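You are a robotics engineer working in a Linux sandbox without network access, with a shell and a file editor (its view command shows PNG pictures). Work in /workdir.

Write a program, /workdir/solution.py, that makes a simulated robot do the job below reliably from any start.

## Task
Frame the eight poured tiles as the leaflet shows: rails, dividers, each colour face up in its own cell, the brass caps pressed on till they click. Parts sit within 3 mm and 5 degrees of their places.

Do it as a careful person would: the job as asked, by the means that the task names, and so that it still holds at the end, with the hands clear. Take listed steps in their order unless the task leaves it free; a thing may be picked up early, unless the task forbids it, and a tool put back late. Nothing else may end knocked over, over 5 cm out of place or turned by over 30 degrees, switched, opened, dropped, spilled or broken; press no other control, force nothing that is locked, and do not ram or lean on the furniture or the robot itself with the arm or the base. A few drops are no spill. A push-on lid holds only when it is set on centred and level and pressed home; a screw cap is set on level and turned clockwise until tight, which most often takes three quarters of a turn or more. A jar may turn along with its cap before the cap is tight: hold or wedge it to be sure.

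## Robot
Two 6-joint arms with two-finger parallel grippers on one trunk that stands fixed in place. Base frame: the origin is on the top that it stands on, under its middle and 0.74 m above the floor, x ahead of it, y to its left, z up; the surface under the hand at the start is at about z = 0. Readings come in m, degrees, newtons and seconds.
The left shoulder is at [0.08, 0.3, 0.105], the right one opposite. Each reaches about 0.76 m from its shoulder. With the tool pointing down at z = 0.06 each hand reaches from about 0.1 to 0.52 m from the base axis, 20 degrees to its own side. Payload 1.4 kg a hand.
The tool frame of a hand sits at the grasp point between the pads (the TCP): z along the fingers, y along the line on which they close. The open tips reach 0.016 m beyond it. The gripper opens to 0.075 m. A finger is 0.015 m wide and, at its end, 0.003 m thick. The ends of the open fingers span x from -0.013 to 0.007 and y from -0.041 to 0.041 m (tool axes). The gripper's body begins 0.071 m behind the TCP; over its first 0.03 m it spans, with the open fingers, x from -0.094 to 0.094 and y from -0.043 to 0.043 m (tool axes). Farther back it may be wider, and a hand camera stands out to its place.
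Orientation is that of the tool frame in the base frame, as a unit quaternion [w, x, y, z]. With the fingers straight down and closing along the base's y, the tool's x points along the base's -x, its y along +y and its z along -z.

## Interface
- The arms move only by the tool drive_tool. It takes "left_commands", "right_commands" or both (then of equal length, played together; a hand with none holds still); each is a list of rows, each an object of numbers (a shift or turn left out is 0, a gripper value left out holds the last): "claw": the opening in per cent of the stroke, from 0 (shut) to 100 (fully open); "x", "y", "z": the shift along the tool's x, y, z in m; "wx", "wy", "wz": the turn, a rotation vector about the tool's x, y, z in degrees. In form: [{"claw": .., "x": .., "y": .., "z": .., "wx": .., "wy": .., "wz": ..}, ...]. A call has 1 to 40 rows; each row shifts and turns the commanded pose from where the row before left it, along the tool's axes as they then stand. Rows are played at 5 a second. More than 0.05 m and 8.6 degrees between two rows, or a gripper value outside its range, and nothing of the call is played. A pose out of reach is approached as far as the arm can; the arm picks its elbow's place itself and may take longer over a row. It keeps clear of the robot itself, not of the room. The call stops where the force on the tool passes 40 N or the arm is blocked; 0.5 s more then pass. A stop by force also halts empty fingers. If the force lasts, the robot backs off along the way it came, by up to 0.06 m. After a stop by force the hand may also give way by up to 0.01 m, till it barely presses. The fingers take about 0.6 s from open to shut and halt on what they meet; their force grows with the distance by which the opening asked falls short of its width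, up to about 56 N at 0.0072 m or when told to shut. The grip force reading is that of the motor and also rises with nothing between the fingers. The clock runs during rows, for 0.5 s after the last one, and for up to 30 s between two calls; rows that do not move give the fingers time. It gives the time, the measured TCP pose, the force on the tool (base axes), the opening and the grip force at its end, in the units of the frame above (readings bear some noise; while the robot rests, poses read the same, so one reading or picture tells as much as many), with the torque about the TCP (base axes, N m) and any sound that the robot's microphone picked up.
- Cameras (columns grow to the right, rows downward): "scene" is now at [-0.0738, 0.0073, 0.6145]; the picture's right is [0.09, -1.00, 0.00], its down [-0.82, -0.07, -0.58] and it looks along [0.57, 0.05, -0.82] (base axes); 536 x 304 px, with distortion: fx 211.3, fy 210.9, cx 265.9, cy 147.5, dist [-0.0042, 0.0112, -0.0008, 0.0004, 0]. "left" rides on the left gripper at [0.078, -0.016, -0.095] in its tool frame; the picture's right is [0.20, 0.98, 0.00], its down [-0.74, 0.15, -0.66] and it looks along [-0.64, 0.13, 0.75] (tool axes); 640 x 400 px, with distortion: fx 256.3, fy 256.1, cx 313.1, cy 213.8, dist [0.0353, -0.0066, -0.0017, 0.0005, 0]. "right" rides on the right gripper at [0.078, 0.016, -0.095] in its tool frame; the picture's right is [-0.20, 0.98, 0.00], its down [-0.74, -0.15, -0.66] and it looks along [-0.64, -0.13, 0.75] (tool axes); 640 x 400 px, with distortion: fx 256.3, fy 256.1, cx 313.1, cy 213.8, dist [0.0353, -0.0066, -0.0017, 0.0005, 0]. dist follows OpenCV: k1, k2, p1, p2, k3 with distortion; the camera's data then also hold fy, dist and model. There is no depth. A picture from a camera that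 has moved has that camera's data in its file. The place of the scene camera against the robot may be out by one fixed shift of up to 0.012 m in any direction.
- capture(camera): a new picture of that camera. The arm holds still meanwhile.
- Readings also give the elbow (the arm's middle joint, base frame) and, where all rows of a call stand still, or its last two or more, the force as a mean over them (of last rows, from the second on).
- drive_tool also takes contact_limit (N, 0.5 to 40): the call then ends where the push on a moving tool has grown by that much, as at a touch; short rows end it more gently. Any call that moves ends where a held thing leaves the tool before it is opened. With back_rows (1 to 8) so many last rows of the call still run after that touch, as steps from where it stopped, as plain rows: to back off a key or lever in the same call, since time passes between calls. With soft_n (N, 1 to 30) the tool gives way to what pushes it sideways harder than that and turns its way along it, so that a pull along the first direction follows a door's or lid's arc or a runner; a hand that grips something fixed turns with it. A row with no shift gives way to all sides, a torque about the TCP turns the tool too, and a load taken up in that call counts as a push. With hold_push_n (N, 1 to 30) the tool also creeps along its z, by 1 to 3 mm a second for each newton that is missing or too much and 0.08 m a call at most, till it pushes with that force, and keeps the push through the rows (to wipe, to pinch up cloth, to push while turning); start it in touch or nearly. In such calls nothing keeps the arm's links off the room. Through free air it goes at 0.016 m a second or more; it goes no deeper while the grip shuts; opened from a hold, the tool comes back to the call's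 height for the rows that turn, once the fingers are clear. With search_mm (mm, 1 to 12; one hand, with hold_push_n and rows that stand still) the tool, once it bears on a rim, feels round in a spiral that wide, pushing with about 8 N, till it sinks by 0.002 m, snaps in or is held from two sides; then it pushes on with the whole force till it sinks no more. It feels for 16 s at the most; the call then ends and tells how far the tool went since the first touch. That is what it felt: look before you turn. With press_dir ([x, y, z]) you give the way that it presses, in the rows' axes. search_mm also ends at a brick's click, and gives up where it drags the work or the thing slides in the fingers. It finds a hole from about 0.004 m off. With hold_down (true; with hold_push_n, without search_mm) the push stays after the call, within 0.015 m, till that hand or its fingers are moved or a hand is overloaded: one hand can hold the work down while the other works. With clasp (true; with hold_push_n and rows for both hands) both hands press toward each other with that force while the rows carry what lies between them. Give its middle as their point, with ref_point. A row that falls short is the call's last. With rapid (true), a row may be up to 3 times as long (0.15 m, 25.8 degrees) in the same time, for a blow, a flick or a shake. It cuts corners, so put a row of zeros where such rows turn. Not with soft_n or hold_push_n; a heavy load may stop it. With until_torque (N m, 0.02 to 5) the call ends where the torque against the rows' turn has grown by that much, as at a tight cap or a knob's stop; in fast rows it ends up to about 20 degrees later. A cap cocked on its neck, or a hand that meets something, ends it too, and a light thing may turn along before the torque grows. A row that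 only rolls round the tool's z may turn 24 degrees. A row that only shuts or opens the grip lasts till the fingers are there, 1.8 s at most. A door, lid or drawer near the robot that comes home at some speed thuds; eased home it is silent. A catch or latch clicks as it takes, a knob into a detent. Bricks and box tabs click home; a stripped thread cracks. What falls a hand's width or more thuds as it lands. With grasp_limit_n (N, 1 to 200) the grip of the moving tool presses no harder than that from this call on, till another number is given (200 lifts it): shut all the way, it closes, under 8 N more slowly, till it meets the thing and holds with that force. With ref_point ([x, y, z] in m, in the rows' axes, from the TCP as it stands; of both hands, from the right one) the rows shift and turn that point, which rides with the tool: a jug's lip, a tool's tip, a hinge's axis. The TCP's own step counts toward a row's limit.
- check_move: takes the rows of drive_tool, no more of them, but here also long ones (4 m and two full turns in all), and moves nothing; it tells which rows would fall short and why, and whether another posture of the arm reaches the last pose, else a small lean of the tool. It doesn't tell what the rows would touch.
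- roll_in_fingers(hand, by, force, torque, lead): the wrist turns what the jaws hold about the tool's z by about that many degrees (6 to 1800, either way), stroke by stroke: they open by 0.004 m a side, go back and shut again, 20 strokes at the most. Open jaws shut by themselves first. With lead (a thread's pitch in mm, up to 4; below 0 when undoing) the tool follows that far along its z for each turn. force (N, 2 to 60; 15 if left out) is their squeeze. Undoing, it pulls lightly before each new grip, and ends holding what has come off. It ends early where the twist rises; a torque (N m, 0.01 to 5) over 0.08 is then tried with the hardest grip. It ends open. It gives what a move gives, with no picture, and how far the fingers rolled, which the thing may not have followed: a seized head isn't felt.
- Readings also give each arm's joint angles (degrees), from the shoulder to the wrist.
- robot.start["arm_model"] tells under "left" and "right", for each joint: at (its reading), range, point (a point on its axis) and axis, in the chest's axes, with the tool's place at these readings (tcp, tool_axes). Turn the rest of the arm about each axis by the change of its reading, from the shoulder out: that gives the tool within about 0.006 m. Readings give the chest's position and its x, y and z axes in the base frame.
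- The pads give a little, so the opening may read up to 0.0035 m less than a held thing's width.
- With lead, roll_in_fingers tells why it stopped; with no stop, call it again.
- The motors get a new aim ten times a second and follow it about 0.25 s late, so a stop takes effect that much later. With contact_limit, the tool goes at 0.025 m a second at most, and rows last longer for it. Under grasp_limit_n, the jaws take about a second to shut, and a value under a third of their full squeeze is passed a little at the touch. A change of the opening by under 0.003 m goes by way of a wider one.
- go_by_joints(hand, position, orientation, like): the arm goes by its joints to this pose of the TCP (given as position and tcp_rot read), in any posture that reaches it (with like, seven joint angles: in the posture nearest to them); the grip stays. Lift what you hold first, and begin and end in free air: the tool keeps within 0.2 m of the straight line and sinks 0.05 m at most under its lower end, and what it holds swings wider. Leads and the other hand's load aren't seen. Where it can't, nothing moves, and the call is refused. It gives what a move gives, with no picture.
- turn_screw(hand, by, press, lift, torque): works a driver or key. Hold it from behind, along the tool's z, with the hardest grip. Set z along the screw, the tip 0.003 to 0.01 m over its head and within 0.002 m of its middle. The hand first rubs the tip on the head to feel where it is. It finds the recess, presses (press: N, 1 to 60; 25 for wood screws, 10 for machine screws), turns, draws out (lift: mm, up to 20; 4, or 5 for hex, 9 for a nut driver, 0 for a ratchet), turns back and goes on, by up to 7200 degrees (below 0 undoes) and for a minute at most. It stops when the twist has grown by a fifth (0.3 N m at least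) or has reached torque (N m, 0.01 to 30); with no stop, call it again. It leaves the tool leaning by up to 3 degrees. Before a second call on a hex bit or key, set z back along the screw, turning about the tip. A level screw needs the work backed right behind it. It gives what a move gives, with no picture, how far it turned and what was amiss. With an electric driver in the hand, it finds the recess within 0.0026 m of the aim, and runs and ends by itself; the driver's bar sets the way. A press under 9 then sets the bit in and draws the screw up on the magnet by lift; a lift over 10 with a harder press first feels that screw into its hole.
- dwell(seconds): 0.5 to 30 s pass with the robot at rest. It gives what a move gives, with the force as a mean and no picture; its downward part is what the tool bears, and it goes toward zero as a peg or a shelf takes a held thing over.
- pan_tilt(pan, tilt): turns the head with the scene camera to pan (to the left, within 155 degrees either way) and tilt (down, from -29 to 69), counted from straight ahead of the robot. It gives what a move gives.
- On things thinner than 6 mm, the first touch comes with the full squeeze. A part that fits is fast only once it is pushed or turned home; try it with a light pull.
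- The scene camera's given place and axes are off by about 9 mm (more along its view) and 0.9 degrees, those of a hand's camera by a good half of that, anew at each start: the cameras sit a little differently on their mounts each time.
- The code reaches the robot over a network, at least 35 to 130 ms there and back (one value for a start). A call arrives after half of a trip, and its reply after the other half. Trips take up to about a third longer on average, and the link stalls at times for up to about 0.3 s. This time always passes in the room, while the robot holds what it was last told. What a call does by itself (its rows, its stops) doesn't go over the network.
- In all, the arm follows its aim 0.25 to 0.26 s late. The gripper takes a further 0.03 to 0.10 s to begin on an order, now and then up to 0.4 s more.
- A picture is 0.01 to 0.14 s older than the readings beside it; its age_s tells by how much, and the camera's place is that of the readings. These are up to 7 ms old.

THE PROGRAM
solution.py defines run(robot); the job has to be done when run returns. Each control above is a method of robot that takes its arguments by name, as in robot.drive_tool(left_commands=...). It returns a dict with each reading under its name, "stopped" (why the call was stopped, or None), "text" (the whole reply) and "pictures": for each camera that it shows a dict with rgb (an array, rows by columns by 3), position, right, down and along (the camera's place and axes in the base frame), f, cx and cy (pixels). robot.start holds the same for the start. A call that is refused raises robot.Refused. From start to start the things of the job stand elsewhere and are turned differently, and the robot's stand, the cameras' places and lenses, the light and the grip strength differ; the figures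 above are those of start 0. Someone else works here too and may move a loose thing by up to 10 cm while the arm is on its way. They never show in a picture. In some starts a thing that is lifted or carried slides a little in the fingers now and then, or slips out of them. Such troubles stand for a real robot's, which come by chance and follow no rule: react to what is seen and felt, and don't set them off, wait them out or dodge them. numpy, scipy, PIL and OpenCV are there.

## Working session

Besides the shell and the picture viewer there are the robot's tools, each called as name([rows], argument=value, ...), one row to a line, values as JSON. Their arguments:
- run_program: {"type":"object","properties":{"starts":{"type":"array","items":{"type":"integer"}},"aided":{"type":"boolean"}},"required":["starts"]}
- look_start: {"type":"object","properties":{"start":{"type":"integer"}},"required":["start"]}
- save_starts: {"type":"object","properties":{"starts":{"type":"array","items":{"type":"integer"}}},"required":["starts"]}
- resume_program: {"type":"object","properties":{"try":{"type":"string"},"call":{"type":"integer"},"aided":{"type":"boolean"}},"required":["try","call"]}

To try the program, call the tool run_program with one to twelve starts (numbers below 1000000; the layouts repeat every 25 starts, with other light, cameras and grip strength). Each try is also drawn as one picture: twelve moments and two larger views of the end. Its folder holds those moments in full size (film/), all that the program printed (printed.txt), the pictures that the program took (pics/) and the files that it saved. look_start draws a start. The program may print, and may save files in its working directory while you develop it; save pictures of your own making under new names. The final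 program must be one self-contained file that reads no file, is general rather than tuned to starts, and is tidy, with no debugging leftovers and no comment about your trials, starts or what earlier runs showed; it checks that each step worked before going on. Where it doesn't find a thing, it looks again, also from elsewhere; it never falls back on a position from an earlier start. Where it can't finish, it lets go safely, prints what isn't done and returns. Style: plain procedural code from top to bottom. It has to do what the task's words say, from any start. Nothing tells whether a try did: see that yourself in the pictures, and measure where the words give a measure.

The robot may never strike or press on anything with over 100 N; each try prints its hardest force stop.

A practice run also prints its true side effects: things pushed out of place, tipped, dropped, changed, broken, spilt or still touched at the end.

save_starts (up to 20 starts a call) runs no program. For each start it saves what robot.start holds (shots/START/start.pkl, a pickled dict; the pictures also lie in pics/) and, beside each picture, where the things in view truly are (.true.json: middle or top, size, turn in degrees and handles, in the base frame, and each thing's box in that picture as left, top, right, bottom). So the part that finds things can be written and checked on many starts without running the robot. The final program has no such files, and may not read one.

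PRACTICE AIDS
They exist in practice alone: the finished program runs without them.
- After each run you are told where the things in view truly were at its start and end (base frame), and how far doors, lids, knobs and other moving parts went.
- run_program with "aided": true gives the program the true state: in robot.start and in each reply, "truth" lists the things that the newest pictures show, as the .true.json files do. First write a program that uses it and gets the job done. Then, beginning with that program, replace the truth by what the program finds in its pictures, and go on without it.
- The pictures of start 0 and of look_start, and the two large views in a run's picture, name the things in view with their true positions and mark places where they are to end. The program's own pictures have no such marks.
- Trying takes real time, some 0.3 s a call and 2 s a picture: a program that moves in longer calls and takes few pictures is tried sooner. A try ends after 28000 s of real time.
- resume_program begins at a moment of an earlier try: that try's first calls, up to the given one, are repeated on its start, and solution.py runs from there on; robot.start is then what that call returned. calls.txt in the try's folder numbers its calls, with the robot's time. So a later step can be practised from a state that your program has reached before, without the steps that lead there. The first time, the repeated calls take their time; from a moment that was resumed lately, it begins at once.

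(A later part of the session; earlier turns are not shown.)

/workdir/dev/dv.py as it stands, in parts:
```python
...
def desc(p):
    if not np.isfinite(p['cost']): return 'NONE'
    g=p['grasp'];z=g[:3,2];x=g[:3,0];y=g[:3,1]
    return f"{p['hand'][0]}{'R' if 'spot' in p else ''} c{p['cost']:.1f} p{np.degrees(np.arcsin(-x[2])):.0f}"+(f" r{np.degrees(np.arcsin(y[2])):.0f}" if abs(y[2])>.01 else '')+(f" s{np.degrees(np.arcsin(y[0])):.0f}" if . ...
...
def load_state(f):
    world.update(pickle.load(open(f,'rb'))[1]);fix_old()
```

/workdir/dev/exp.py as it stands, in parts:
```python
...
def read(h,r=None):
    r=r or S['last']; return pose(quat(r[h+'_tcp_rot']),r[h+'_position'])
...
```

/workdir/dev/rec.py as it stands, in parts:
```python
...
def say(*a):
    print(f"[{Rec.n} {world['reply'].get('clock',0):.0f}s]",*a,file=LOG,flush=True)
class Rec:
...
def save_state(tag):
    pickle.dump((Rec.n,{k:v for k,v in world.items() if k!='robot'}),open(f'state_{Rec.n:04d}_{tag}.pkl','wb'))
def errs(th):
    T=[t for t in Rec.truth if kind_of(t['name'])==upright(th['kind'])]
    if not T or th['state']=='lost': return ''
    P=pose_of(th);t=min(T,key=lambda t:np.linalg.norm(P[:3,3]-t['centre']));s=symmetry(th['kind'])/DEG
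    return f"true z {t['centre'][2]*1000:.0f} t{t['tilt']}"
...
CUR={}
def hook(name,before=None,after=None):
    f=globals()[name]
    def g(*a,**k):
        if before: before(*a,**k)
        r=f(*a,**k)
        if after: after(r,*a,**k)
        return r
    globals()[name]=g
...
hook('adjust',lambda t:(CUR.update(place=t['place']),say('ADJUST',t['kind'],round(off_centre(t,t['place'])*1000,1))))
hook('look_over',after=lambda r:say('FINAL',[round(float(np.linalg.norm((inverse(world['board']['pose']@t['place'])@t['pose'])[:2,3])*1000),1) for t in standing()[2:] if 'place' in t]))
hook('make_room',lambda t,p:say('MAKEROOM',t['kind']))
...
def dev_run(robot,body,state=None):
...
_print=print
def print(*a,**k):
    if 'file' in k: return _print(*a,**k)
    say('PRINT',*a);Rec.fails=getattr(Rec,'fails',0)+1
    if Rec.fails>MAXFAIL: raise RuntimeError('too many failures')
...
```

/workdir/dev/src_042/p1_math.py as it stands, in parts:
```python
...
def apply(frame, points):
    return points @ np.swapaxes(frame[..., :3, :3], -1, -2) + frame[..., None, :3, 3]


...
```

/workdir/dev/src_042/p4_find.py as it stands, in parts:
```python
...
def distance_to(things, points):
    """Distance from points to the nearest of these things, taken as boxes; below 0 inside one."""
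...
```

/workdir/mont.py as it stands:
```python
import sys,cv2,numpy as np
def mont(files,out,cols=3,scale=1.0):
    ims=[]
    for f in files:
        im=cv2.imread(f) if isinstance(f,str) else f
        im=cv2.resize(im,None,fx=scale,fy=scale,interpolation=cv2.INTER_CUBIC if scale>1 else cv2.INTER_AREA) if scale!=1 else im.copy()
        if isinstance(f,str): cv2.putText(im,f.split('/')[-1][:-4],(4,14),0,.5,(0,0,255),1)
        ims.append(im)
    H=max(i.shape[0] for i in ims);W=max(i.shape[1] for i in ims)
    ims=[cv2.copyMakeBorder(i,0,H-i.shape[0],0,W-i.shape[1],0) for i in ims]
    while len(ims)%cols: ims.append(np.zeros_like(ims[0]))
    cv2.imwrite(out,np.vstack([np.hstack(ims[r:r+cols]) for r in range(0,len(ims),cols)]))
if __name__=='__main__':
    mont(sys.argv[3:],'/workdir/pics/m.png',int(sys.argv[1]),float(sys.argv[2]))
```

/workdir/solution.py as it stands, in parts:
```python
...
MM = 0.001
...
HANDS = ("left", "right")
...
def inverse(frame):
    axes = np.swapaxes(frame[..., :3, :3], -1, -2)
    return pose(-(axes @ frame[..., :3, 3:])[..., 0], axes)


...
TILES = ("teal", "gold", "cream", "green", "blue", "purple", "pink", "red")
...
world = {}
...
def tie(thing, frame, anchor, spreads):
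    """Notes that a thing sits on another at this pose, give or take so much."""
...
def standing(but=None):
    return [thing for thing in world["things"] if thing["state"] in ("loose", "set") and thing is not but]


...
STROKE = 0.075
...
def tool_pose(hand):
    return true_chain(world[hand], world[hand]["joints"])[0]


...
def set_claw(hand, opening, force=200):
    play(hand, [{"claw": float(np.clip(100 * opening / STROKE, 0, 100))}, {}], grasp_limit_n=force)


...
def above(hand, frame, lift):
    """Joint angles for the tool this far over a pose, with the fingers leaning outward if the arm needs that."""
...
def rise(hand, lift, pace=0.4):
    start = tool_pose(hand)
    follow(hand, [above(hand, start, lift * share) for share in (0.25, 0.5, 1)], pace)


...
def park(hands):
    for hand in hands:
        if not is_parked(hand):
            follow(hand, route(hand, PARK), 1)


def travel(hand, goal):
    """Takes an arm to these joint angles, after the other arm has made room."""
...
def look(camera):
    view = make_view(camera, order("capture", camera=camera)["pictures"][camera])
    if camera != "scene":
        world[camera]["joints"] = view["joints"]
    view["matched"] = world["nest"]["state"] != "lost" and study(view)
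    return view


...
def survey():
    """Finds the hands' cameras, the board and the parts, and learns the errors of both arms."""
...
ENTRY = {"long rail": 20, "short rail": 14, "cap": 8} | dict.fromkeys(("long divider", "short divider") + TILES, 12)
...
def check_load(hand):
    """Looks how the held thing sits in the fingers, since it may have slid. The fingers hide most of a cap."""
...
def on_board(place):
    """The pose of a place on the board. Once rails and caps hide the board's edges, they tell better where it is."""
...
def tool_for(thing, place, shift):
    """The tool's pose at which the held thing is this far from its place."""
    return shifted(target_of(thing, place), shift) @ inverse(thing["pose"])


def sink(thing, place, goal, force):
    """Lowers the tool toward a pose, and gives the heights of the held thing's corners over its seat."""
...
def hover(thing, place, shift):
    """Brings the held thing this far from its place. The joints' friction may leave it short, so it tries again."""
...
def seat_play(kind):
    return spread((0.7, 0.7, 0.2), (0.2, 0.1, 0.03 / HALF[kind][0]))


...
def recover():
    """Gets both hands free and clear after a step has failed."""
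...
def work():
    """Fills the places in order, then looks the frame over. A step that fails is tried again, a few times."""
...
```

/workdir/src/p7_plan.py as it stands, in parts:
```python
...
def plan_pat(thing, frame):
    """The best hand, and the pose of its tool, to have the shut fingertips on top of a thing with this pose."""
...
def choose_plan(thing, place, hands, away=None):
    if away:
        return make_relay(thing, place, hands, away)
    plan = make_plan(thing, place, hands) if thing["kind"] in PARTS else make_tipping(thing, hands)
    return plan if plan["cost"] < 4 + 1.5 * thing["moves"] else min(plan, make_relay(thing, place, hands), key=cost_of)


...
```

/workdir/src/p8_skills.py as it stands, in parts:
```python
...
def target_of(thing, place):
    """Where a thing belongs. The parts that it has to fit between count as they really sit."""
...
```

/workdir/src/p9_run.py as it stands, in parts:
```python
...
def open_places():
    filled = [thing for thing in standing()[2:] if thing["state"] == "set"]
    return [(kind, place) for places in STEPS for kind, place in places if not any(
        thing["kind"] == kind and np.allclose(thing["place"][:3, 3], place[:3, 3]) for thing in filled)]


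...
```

View /workdir/pics/a.png

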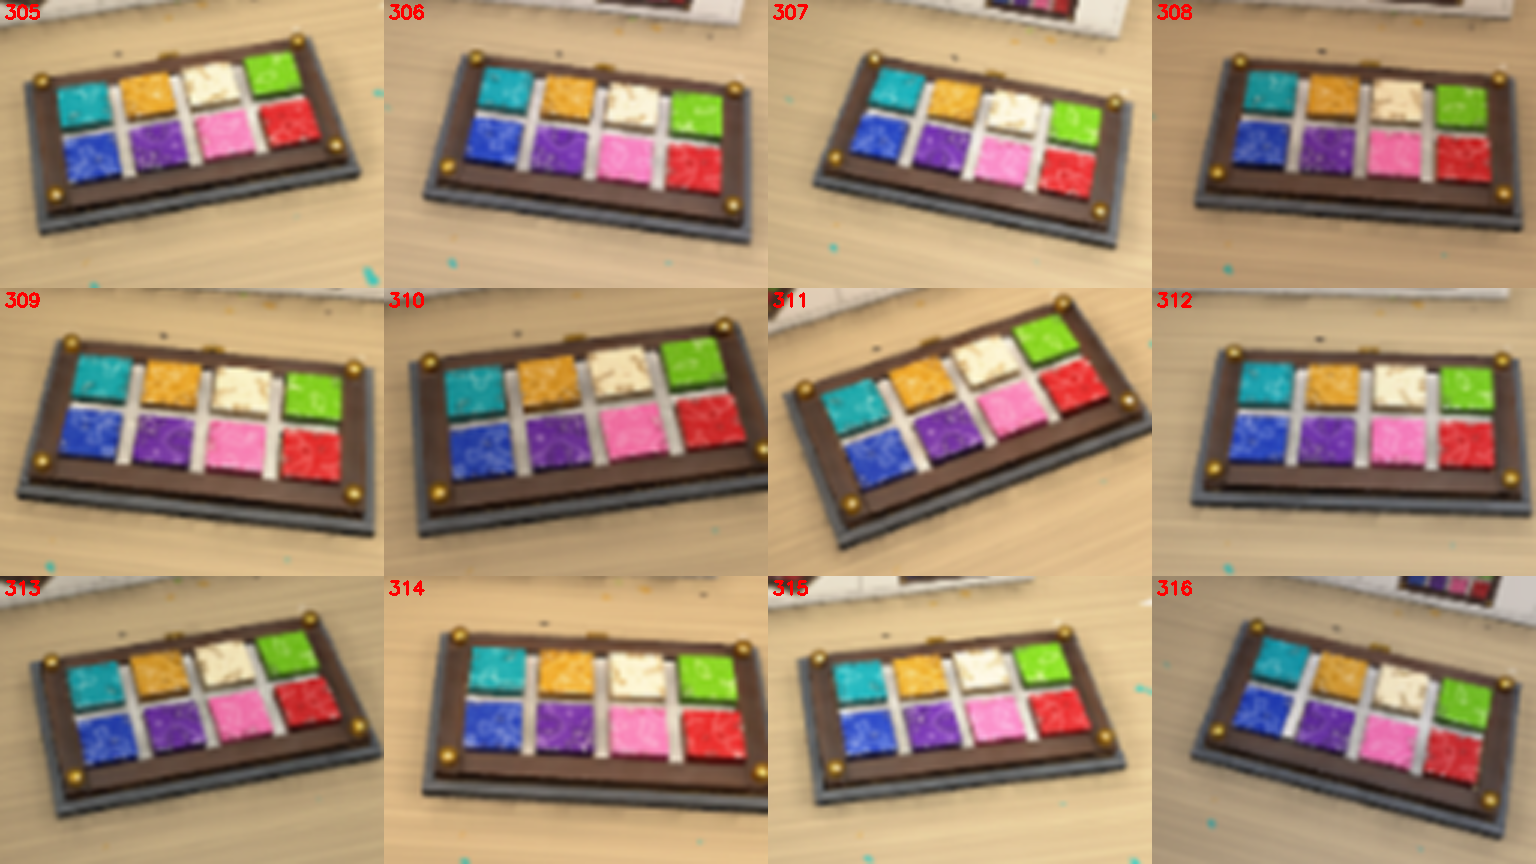

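```bash
cd /workdir; export OPENBLAS_NUM_THREADS=1
sed -i "s/hook('look_over',after=lambda r:/hook('look_over',after=lambda r,*a:/" dev/rec.py
cat >> dev/rec.py <<'EOF'
def divs(): return [(round(t['centre'][1]*1000),round(t['centre'][2]*1000),t['tilt']) for t in Rec.truth if 'divider' in t['name']]
hook('pat_down',lambda d:(CUR.clear(),CUR.update(pat=d),say('PAT',d['place'][:2,3]*1000,divs()),save_state('pat')),lambda r,d:(CUR.pop('pat'),say('PATTED',r,divs())))
hook('plan_pat',after=lambda r,t,f:(CUR.update(goal=r[1]),say('patplan',r[0],np.round(r[1][:3,2],2))))
hook('look',after=lambda r,h,*a:CUR.get('pat') and h in HANDS and say('   tip',np.round((inverse(CUR['goal'])@tool_pose(h))[:3,3]*1000,1),'dz',round((tool_pose(h)-CUR['goal'])[2,3]*1000,1),divs()))
EOF
cat > dev/loader_pat.py <<'EOF'
exec(open('/workdir/dev/dv.py').read())
PROV={'n':0,'on':False,'far':False,'all':False,'force':False}
_insert,_sits,_check,_pat=insert,sits_well,check_dividers,pat_down
def insert(thing,place):
    if thing['kind']!='short divider' or PROV['n']>=3: return _insert(thing,place)
    PROV['n']+=1;hand=thing['state'];entry=(ENTRY['short divider']+3)*MM
    travel(hand,above(hand,tool_for(thing,place,np.zeros(3)),entry+.011));check_load(hand)
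    for k in range(8):
        bias=world['board']['pose'][:3,0]*MM*(1,-1)[k%2]
        hover(thing,place,bias+Z*entry)
        h=sink(thing,place,tool_for(thing,place,bias+2*MM*Z),4)
        say('PROV',np.round(h*1000,1),errs(thing))
        if 3.8<h.mean()*1000<6.5: PROV['on']=True;return
        rise(hand,max(entry-h.min(),2*MM),.15)
    _insert(thing,place)
def sits_well(hand,thing,place):
    if not PROV['on']: return _sits(hand,thing,place)
    PROV['on']=False
    tie(thing,on_board(place),world['board'],seat_play(thing['kind']));thing['place']=place;set_claw(hand,STROKE);look(hand)
    thing['dragged']=PROV['n']==1
    return True
def check_dividers():
    n=len([t for t in standing() if t['kind'] in TILES and t['state']=='set']);D=[t for t in standing() if t['kind']=='short divider']
    for key,m in(('far',4),('all',8)):
        if n==m and not PROV[key]:
            PROV[key]=True
            for d in D: d['dragged']=True
            _check()
            if m==8: D[world['random'].integers(3)]['dragged']=True;PROV['force']=True
    _check()
def pat_down(d):
    if PROV['force']: PROV['force']=False;return False
    return _pat(d)
exec(open('/workdir/dev/rec.py').read())
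def body():
    survey();work();recover();park(HANDS);_print('ALL SET')
def run(robot):
    dev_run(robot,body)
EOF
cp dev/loader_pat.py solution.py; mkdir -p /tmp/tt; cd /tmp/tt; python3 -c "exec(open('/workdir/solution.py').read()); _print('ok')"; grep -n "^def look" -A14 /workdir/src/p*.py | head -40; grep -n "^def tie" -A14 /workdir/src/p3*.py; grep -n "^def trace" -A26 /workdir/src/p*.py;  grep -n "^def choose_plan" -A32 /workdir/src/p7*.py; ls /workdir/runs/*/state_*bring.pkl | tail -3
```

```text
ok
/workdir/src/p5_move.py:242:def look(camera):
/workdir/src/p5_move.py-243-    view = make_view(camera, order("capture", camera=camera)["pictures"][camera])
/workdir/src/p5_move.py-244-    if camera != "scene":
/workdir/src/p5_move.py-245-        world[camera]["joints"] = view["joints"]
/workdir/src/p5_move.py-246-    view["matched"] = world["nest"]["state"] != "lost" and study(view)
/workdir/src/p5_move.py-247-    return view
--
/workdir/src/p9_run.py:88:def look_over(slack):
/workdir/src/p9_run.py-89-    """Looks the full frame over from close by. Tells whether all tiles are centred, or else centres the worst one."""
/workdir/src/p9_run.py-90-    for point in apply(world["board"]["pose"], np.outer((0.065, -0.065), Y)):
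/workdir/src/p9_run.py-91-        for thing in standing():
/workdir/src/p9_run.py-92-            if thing["kind"] in LOOSE_PARTS and distance_to([thing], point) < 0.065:
/workdir/src/p9_run.py-93-                loosen(thing["slot"], 3 * LOOSE_PLAY)
/workdir/src/p9_run.py-94-        glance(sorted(HANDS, key=is_parked), point, 0.12)
/workdir/src/p9_run.py-95-    tiles = [thing for thing in standing() if thing["kind"] in TILES]
/workdir/src/p9_run.py-96-    misses = [off_centre(tile, tile["place"]) for tile in tiles]
/workdir/src/p9_run.py-97-    if max(misses) > slack:
/workdir/src/p9_run.py-98-        adjust(tiles[np.argmax(misses)])
/workdir/src/p9_run.py-99-    return max(misses) <= slack
/workdir/src/p9_run.py-100-
/workdir/src/p9_run.py-101-
/workdir/src/p9_run.py-102-def work():
62:def tie(thing, frame, anchor, spreads):
63-    """Notes that a thing sits on another at this pose, give or take so much."""
64-    thing.update(state="set", pose=frame)
65-    link, doubt = carry_over(inverse(frame) @ anchor["pose"]), world["doubt"]
66-    doubt[thing["slot"]] = link @ doubt[anchor["slot"]]
67-    doubt[:, thing["slot"]] = doubt[:, anchor["slot"]] @ link.T
68-    loosen(thing["slot"], spreads)
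69-
70-
71-def jolt_board():
72-    """The board may have moved within the little play of its nest, and what is set on it moves along."""
73-    board, links = world["board"], np.zeros((len(world["doubt"]), 6))
74-    for thing in world["things"][1:]:
75-        if thing["state"] == "set":
76-            links[thing["slot"]] = carry_over(inverse(thing["pose"]) @ board["pose"]) * (1, 1, 0, 0, 0, 1)
/workdir/src/p5_move.py:154:def trace(hand, frames, pace, **options):
/workdir/src/p5_move.py-155-    """Takes the tool through true poses that lie close together."""
/workdir/src/p5_move.py-156-    joints, room = solve(world[hand], frames, world[hand]["joints"])
/workdir/src/p5_move.py-157-    if room.min() < -0.5 * DEG:
/workdir/src/p5_move.py-158-        world[hand]["awkward"].append(frames[-1])
/workdir/src/p5_move.py-159-        raise Failed(f"the {hand} arm can't reach that far")
/workdir/src/p5_move.py-160-    return follow(hand, joints, pace, **options)
/workdir/src/p5_move.py-161-
/workdir/src/p5_move.py-162-
/workdir/src/p5_move.py-163-def glide(hand, goal, pace=0.3, **options):
/workdir/src/p5_move.py-164-    """Takes the tool straight to a true pose."""
/workdir/src/p5_move.py-165-    start = tool_pose(hand)
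/workdir/src/p5_move.py-166-    return trace(hand, moved(start, gap(start, goal) * np.linspace(0.25, 1, 4)[:, None]), pace, **options)
/workdir/src/p5_move.py-167-
/workdir/src/p5_move.py-168-
/workdir/src/p5_move.py-169-def outward(hand, places):
/workdir/src/p5_move.py-170-    way = (places - foot_of(hand)) * (1, 1, 0)
/workdir/src/p5_move.py-171-    return way / np.linalg.norm(way, axis=-1, keepdims=True)
/workdir/src/p5_move.py-172-
/workdir/src/p5_move.py-173-
/workdir/src/p5_move.py-174-def above(hand, frame, lift):
/workdir/src/p5_move.py-175-    """Joint angles for the tool this far over a pose, with the fingers leaning outward if the arm needs that."""
/workdir/src/p5_move.py-176-    leans = np.cross(outward(hand, frame[:3, 3]), Z) * np.arange(0, 30, 2)[:, None] * DEG
/workdir/src/p5_move.py-177-    joints, room = solve(world[hand], moved(frame, np.c_[np.tile(Z * lift, (len(leans), 1)), leans]))
/workdir/src/p5_move.py-178-    if room.max() < -0.5 * DEG:
/workdir/src/p5_move.py-179-        raise Failed(f"the {hand} arm can't get over that place")
/workdir/src/p5_move.py-180-    return joints[np.argmax(np.minimum(room, 2 * DEG))]
232:def choose_plan(thing, place, hands, away=None):
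233-    if away:
234-        return make_relay(thing, place, hands, away)
235-    plan = make_plan(thing, place, hands) if thing["kind"] in PARTS else make_tipping(thing, hands)
236-    return plan if plan["cost"] < 4 + 1.5 * thing["moves"] else min(plan, make_relay(thing, place, hands), key=cost_of)
237-
238-
239-def blocker_of(thing, place):
240-    """A loose part without which there would be a way to take a thing; or None."""
241-    others = [other for other in standing(thing) if other["state"] == "loose"]
242-    for other in sorted(others, key=lambda other: distance_to([other], thing["pose"][:3, 3]))[:3]:
243-        other["state"] = "lost"
244-        cost = choose_plan(thing, place, HANDS)["cost"]
245-        other["state"] = "loose"
246-        if np.isfinite(cost):
247-            return other
248-    return None
/workdir/runs/040_start292/state_0543_bring.pkl
/workdir/runs/040_start292/state_0565_bring.pkl
/workdir/runs/040_start292/state_0587_bring.pkl
```

```bash
cd /tmp/tt; export OPENBLAS_NUM_THREADS=1; ls /workdir/runs/040_start*/state_*end.pkl | wc -l; cat > t.py <<'EOF'
exec(open('/workdir/dev/dv.py').read())
for f in sorted(glob.glob('/workdir/runs/040_start*/state_*end.pkl')):
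    load_state(f)
    out=[]
    for d in [t for t in standing() if t['kind']=='short divider']:
        try:
            m=target_of(d,d['place']);h,g=plan_pat(d,m)
            tips=apply(inverse(m)@g,np.array([(7,0,16),(-5,0,16)])*MM)*1000
            out.append((h[0],np.round(tips[:,[0,2]].ravel(),1).tolist()))
        except Failed as e: out.append(str(e))
    print(f[-30:],out)
d=[t for t in standing() if t['kind']=='short divider'][0]
for tile in standing():
    if tile["kind"] in TILES and distance_to([d], tile["pose"][:3, 3]) < 0.04:
        tile['state']='loose';t0=time.time();p=choose_plan(tile,dict(open_places())[tile['kind']],HANDS,d);print(tile['kind'],desc(p),p.get('spot',np.eye(4))[:3,3],time.time()-t0)
EOF
python3 t.py; grep -n "^def make_relay" -A28 /workdir/src/p7*.py
```

```text
12
40_start281/state_0663_end.pkl [('l', [5.9, 5.0, -5.9, 7.1]), ('l', [5.9, 5.0, -5.9, 7.1]), ('l', [5.8, 5.0, -5.8, 8.1])]
40_start282/state_0722_end.pkl [('l', [-5.9, 5.0, 5.9, 7.1]), ('l', [-5.9, 5.0, 5.9, 7.1]), ('l', [-5.9, 5.0, 5.9, 7.1])]
40_start283/state_0589_end.pkl [('l', [-5.9, 5.0, 5.9, 7.1]), ('l', [5.9, 5.0, -5.9, 7.1]), ('l', [-5.9, 5.0, 5.9, 7.1])]
40_start284/state_0731_end.pkl [('l', [5.9, 5.0, -5.9, 7.1]), ('l', [-5.8, 5.0, 5.8, 8.1]), ('l', [-5.9, 5.0, 5.9, 7.1])]
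40_start285/state_0615_end.pkl [('l', [5.9, 5.0, -5.9, 7.1]), ('r', [-5.9, 5.0, 5.9, 7.1]), ('r', [5.9, 5.0, -5.9, 7.1])]
40_start286/state_0624_end.pkl [('r', [5.9, 5.0, -5.9, 7.1]), ('r', [-5.9, 5.0, 5.9, 7.1]), ('r', [5.9, 5.0, -5.9, 7.1])]
40_start287/state_0667_end.pkl [('l', [-5.9, 5.0, 5.9, 7.1]), ('l', [-5.9, 5.0, 5.9, 7.1]), ('r', [5.8, 5.0, -5.8, 8.1])]
40_start288/state_0687_end.pkl [('r', [5.9, 5.0, -5.9, 7.1]), ('r', [5.9, 5.0, -5.9, 7.1]), ('r', [5.9, 5.0, -5.9, 7.1])]
40_start289/state_0636_end.pkl [('r', [5.9, 5.0, -5.9, 7.1]), ('l', [5.9, 5.0, -5.9, 7.1]), ('r', [5.9, 5.0, -5.9, 7.1])]
40_start290/state_0662_end.pkl [('r', [5.9, 5.0, -5.9, 7.1]), ('r', [5.9, 5.0, -5.9, 7.1]), ('r', [5.9, 5.0, -5.9, 7.1])]
40_start291/state_0568_end.pkl [('l', [5.9, 5.0, -5.9, 7.1]), ('r', [5.8, 5.0, -5.8, 8.1]), ('r', [-5.9, 5.0, 5.9, 7.1])]
40_start292/state_0615_end.pkl [('l', [-5.9, 5.0, 5.9, 7.1]), ('l', [5.8, 5.0, -5.8, 8.1]), ('r', [-5.9, 5.0, 5.9, 7.1])]
teal lR c4.6 p15 h0 [0.36 0.28 0.01] 0.9659080505371094
gold lR c2.6 p15 h0 [0.41 0.28 0.01] 1.0900580883026123
blue lR c4.7 p15 h0 [0.43 0.28 0.01] 1.0944850444793701
purple rR c2.6 p15 h0 [ 0.21 -0.07  0.01] 1.1636378765106201
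207:def make_relay(thing, place, hands, away=None):
208-    """The best way to take a thing to a free spot from which it can go on, well away from another thing."""
209-    kind, others, spots = thing["kind"], obstacles(thing), free_spots(thing)
210-    if away:
211-        spots = spots[distance_to([away], apply(spots, spine(kind))).min(1) > 0.18]
212-        spots = spots[distance_to([world["nest"]], spots[:, :3, 3] * (1, 1, 0)) > 0]
213-    if not len(spots):
214-        return {"cost": np.inf}
215-    onward = np.full(len(spots), np.inf)
216-    for hand in HANDS:
217-        if kind in PARTS:
218-            tools, costs = setting_grasps(kind)
219-            costs += ways_to_hold(hand, kind, world["board"]["pose"] @ place, tools, (ENTRY[kind] + 4) * MM, others).min(1)
220-        else:
221-            tools, _, costs = tipping_grasps(kind)
222-        few = np.argsort(costs)[:4]
223-        onward = np.minimum(onward, (costs[few] + ways_to_hold(hand, kind, spots, tools[few], 0.012, others).min(2)).min(1))
224-    best, (tools, costs) = np.argsort(onward)[:60], moving_grasps(kind)
225-    plans = [best_move(thing, hand, tools, tools[:, None], costs + 2, spots[best], onward[best]) for hand in hands]
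226-    if is_bar(kind) and min(map(cost_of, plans)) > 12:
227-        plans += [best_move(thing, hand, tools, tools[:, None], costs + 3, spots[best], onward[best], slant)
228-                  for hand in hands for slant in SLANTS]
229-    return min(plans, key=cost_of)
230-
231-
232-def choose_plan(thing, place, hands, away=None):
233-    if away:
234-        return make_relay(thing, place, hands, away)
235-    plan = make_plan(thing, place, hands) if thing["kind"] in PARTS else make_tipping(thing, hands)
```

run_program(starts=[317,318,319,320], aided=true)

```text
start 317: the program ran to its end; ended at 1150 s after 879 calls; force stops 0; side effects: none; picture: runs/043_start317/film.png
truly, at the start (base frame, m): long frame rail middle [0.514, 0.007, 0.006], turned -89.0 degrees; short frame rail middle [0.282, -0.195, 0.006], turned 8.0 degrees; long frame rail middle [0.224, 0.005, 0.006], turned -96.0 degrees; short frame rail middle [0.129, -0.142, 0.006], turned 82.0 degrees; long divider middle [0.347, -0.326, 0.005], turned 6.0 degrees; short divider middle [0.644, -0.208, 0.005], turned 53.0 degrees; short divider middle [0.458, -0.212, 0.005], turned -94.0 degrees; short divider middle [0.57, -0.238, 0.005], turned 94.0 degrees; teal poured tile middle [0.334, 0.316, 0.01], turned 104.0 degrees; gold poured tile middle [0.38, 0.213, 0.01], turned -92.0 degrees; cream poured tile middle [0.157, 0.217, 0.01], turned 144.0 degrees; green poured tile middle [0.523, 0.379, 0.01], turned -13.0 degrees; blue poured tile middle [0.35, 0.403, 0.01], turned 40.0 degrees; purple poured tile middle [0.26, 0.238, 0.01], turned 176.0 degrees; red poured tile middle [0.423, 0.287, 0.01], turned -68.0 degrees; corner cap middle [0.522, -0.327,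 0.007], turned 132.0 degrees
truly, at the end (base frame, m): long frame rail middle [0.293, 0.025, 0.019], turned -90.0 degrees; short frame rail middle [0.362, -0.109, 0.019], turned 0.0 degrees; long frame rail middle [0.432, 0.025, 0.019], turned -90.0 degrees; short frame rail middle [0.363, 0.158, 0.019], turned 180.0 degrees; long divider middle [0.363, 0.024, 0.018], turned 90.0 degrees; short divider middle [0.363, -0.04, 0.018], turned -1.0 degrees; short divider middle [0.363, 0.088, 0.018], turned 180.0 degrees; short divider middle [0.362, 0.024, 0.018], turned 0.0 degrees; teal poured tile middle [0.395, 0.119, 0.023], turned 180.0 degrees; gold poured tile middle [0.395, 0.056, 0.023], turned 0.0 degrees; cream poured tile middle [0.396, -0.009, 0.023], turned -90.0 degrees; green poured tile middle [0.396, -0.072, 0.023], turned -90.0 degrees; blue poured tile middle [0.33, 0.122, 0.023], turned 90.0 degrees; purple poured tile middle [0.33, 0.057, 0.023], turned -90.0 degrees; pink poured tile middle [0.331, -0.008, 0.023], turned 0.0 degrees; red poured tile middle [0.33, -0.072, 0.023], turned 0.0 degrees
ALL SET

start 318: the program ran to its end; ended at 1951 s after 1280 calls; force stops 0; side effects: none; picture: runs/043_start318/film.png
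truly, at the start (base frame, m): long frame rail middle [0.513, 0.324, 0.006], turned -89.0 degrees; short frame rail middle [0.298, 0.125, 0.006], turned 0.0 degrees; long frame rail middle [0.196, 0.382, 0.006], turned -102.0 degrees; short frame rail middle [0.301, 0.084, 0.006], turned -180.0 degrees; long divider middle [0.248, -0.044, 0.005], turned -178.0 degrees; short divider middle [0.438, 0.058, 0.005], turned -54.0 degrees; short divider middle [0.569, -0.122, 0.005], turned 46.0 degrees; short divider middle [0.598, 0.092, 0.005], turned 42.0 degrees; teal poured tile middle [0.41, 0.751, 0.01], turned -140.0 degrees; gold poured tile middle [0.294, 0.549, 0.01], turned -124.0 degrees; cream poured tile middle [0.524, 0.651, 0.01], turned -122.0 degrees; green poured tile middle [0.258, 0.704, 0.01], turned -91.0 degrees; blue poured tile middle [0.397, 0.661, 0.01], turned 12.0 degrees; purple poured tile middle [0.494, 0.54, 0.01], turned -91.0 degrees; pink poured tile middle [0.387, 0.555, 0.01], turned 121.0 degrees; red poured tile middle [0.093, 0.594, 0.01], turned 174.0 degrees
truly, at the end (base frame, m): long frame rail middle [0.433, 0.326, 0.019], turned 90.0 degrees; short frame rail middle [0.364, 0.459, 0.019], turned 0.0 degrees; long frame rail middle [0.294, 0.326, 0.019], turned -90.0 degrees; short frame rail middle [0.363, 0.192, 0.019], turned -180.0 degrees; long divider middle [0.363, 0.327, 0.018], turned -90.0 degrees; short divider middle [0.364, 0.391, 0.018], turned -1.0 degrees; short divider middle [0.363, 0.327, 0.018], turned 1.0 degrees; short divider middle [0.363, 0.263, 0.018], turned 0.0 degrees; teal poured tile middle [0.397, 0.423, 0.023], turned -90.0 degrees; gold poured tile middle [0.394, 0.36, 0.023],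 turned -90.0 degrees; cream poured tile middle [0.394, 0.296, 0.023], turned -180.0 degrees; green poured tile middle [0.397, 0.229, 0.023], turned 0.0 degrees; blue poured tile middle [0.331, 0.423, 0.023], turned 0.0 degrees; purple poured tile middle [0.332, 0.358, 0.023], turned -91.0 degrees; pink poured tile middle [0.33, 0.295, 0.023], turned 180.0 degrees; red poured tile middle [0.332, 0.231, 0.023], turned 89.0 degrees
ALL SET

start 319: the program ran to its end; ended at 1331 s after 1155 calls; force stops 0; side effects: none; picture: runs/043_start319/film.png
truly, at the start (base frame, m): long frame rail middle [0.51, 0.325, 0.006], turned -90.0 degrees; short frame rail middle [0.161, 0.154, 0.006], turned 0.0 degrees; long frame rail middle [0.236, 0.34, 0.006], turned -85.0 degrees; short frame rail middle [0.317, 0.066, 0.006], turned -32.0 degrees; long divider middle [0.223, -0.043, 0.005], turned 3.0 degrees; short divider middle [0.415, 0.088, 0.005], turned -90.0 degrees; short divider middle [0.477, 0.048, 0.005], turned -87.0 degrees; short divider middle [0.531, 0.089, 0.005], turned 82.0 degrees; teal poured tile middle [0.299, 0.543, 0.01], turned 145.0 degrees; gold poured tile middle [0.326, 0.636, 0.01], turned 173.0 degrees; cream poured tile middle [0.461, 0.697, 0.01], turned -177.0 degrees; blue poured tile middle [0.18, 0.618, 0.01], turned -127.0 degrees; purple poured tile middle [0.428, 0.525, 0.01], turned 86.0 degrees; pink poured tile middle [0.458, 0.617, 0.01], turned -169.0 degrees; red poured tile middle [0.246, 0.727, 0.01], turned 94.0 degrees; corner cap middle [0.588, 0.084, 0.007], turned 145.0 degrees
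truly, at the end (base frame, m): long frame rail middle [0.294, 0.325, 0.019], turned -90.0 degrees; short frame rail middle [0.364, 0.459, 0.019], turned 0.0 degrees; long frame rail middle [0.433, 0.325, 0.019], turned 90.0 degrees; short frame rail middle [0.363, 0.192, 0.019], turned 0.0 degrees; long divider middle [0.364, 0.324, 0.018], turned 90.0 degrees; short divider middle [0.364, 0.388, 0.018], turned 0.0 degrees; short divider middle [0.364, 0.26, 0.018], turned 0.0 degrees; short divider middle [0.364, 0.325, 0.018], turned 180.0 degrees; teal poured tile middle [0.396, 0.42, 0.023], turned 90.0 degrees; gold poured tile middle [0.396, 0.356, 0.023], turned -179.0 degrees; cream poured tile middle [0.396, 0.293, 0.023], turned -180.0 degrees; green poured tile middle [0.395, 0.228, 0.023], turned -90.0 degrees; blue poured tile middle [0.33, 0.42, 0.023], turned -90.0 degrees; purple poured tile middle [0.331, 0.356, 0.023], turned 90.0 degrees; pink poured tile middle [0.331, 0.294, 0.023], turned 0.0 degrees; red poured tile middle [0.33, 0.228, 0.023], turned 90.0 degrees
ALL SET

start 320: the program ran to its end; ended at 1374 s after 977 calls; force stops 0; side effects: none; picture: runs/043_start320/film.png
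truly, at the start (base frame, m): long frame rail middle [0.51, 0.025, 0.006], turned -90.0 degrees; short frame rail middle [0.15, -0.044, 0.006], turned 94.0 degrees; long frame rail middle [0.23, 0.025, 0.006], turned -84.0 degrees; short frame rail middle [0.18, -0.197, 0.006], turned 153.0 degrees; long divider middle [0.343, -0.285, 0.005], turned 0.0 degrees; short divider middle [0.359, -0.209, 0.005], turned -77.0 degrees; short divider middle [0.459, -0.202, 0.005], turned 74.0 degrees; short divider middle [0.501, -0.331, 0.005], turned -161.0 degrees; teal poured tile middle [0.411, 0.31, 0.01], turned 10.0 degrees; gold poured tile middle [0.295, 0.305, 0.01], turned 163.0 degrees; cream poured tile middle [0.501, 0.218, 0.01], turned -103.0 degrees; green poured tile middle [0.194, 0.281, 0.01], turned -32.0 degrees; blue poured tile middle [0.257, 0.395, 0.01], turned 52.0 degrees; purple poured tile middle [0.529, 0.355, 0.01], turned 163.0 degrees; pink poured tile middle [0.408, 0.409, 0.01], turned 99.0 degrees; red poured tile middle [0.363, 0.223, 0.01], turned -148.0 degrees
truly, at the end (base frame, m): long frame rail middle [0.294, 0.024, 0.019], turned -90.0 degrees; short frame rail middle [0.364, 0.158, 0.019], turned -180.0 degrees; long frame rail middle [0.433, 0.025, 0.019], turned -90.0 degrees; short frame rail middle [0.364, -0.109, 0.019], turned -180.0 degrees; long divider middle [0.364, 0.025, 0.018], turned 90.0 degrees; short divider middle [0.365, 0.089, 0.018], turned -1.0 degrees; short divider middle [0.364, -0.039, 0.018], turned 0.0 degrees; short divider middle [0.364, 0.025, 0.018], turned 179.0 degrees; teal poured tile middle [0.397, 0.121, 0.023], turned 90.0 degrees; gold poured tile middle [0.397, 0.057, 0.023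], turned 180.0 degrees; cream poured tile middle [0.395, -0.007, 0.023], turned -90.0 degrees; green poured tile middle [0.395, -0.071, 0.023], turned 89.0 degrees; blue poured tile middle [0.331, 0.122, 0.023], turned 90.0 degrees; purple poured tile middle [0.331, 0.057, 0.023], turned 180.0 degrees; pink poured tile middle [0.331, -0.007, 0.023], turned 0.0 degrees; red poured tile middle [0.331, -0.071, 0.023], turned -90.0 degrees
ALL SET
```

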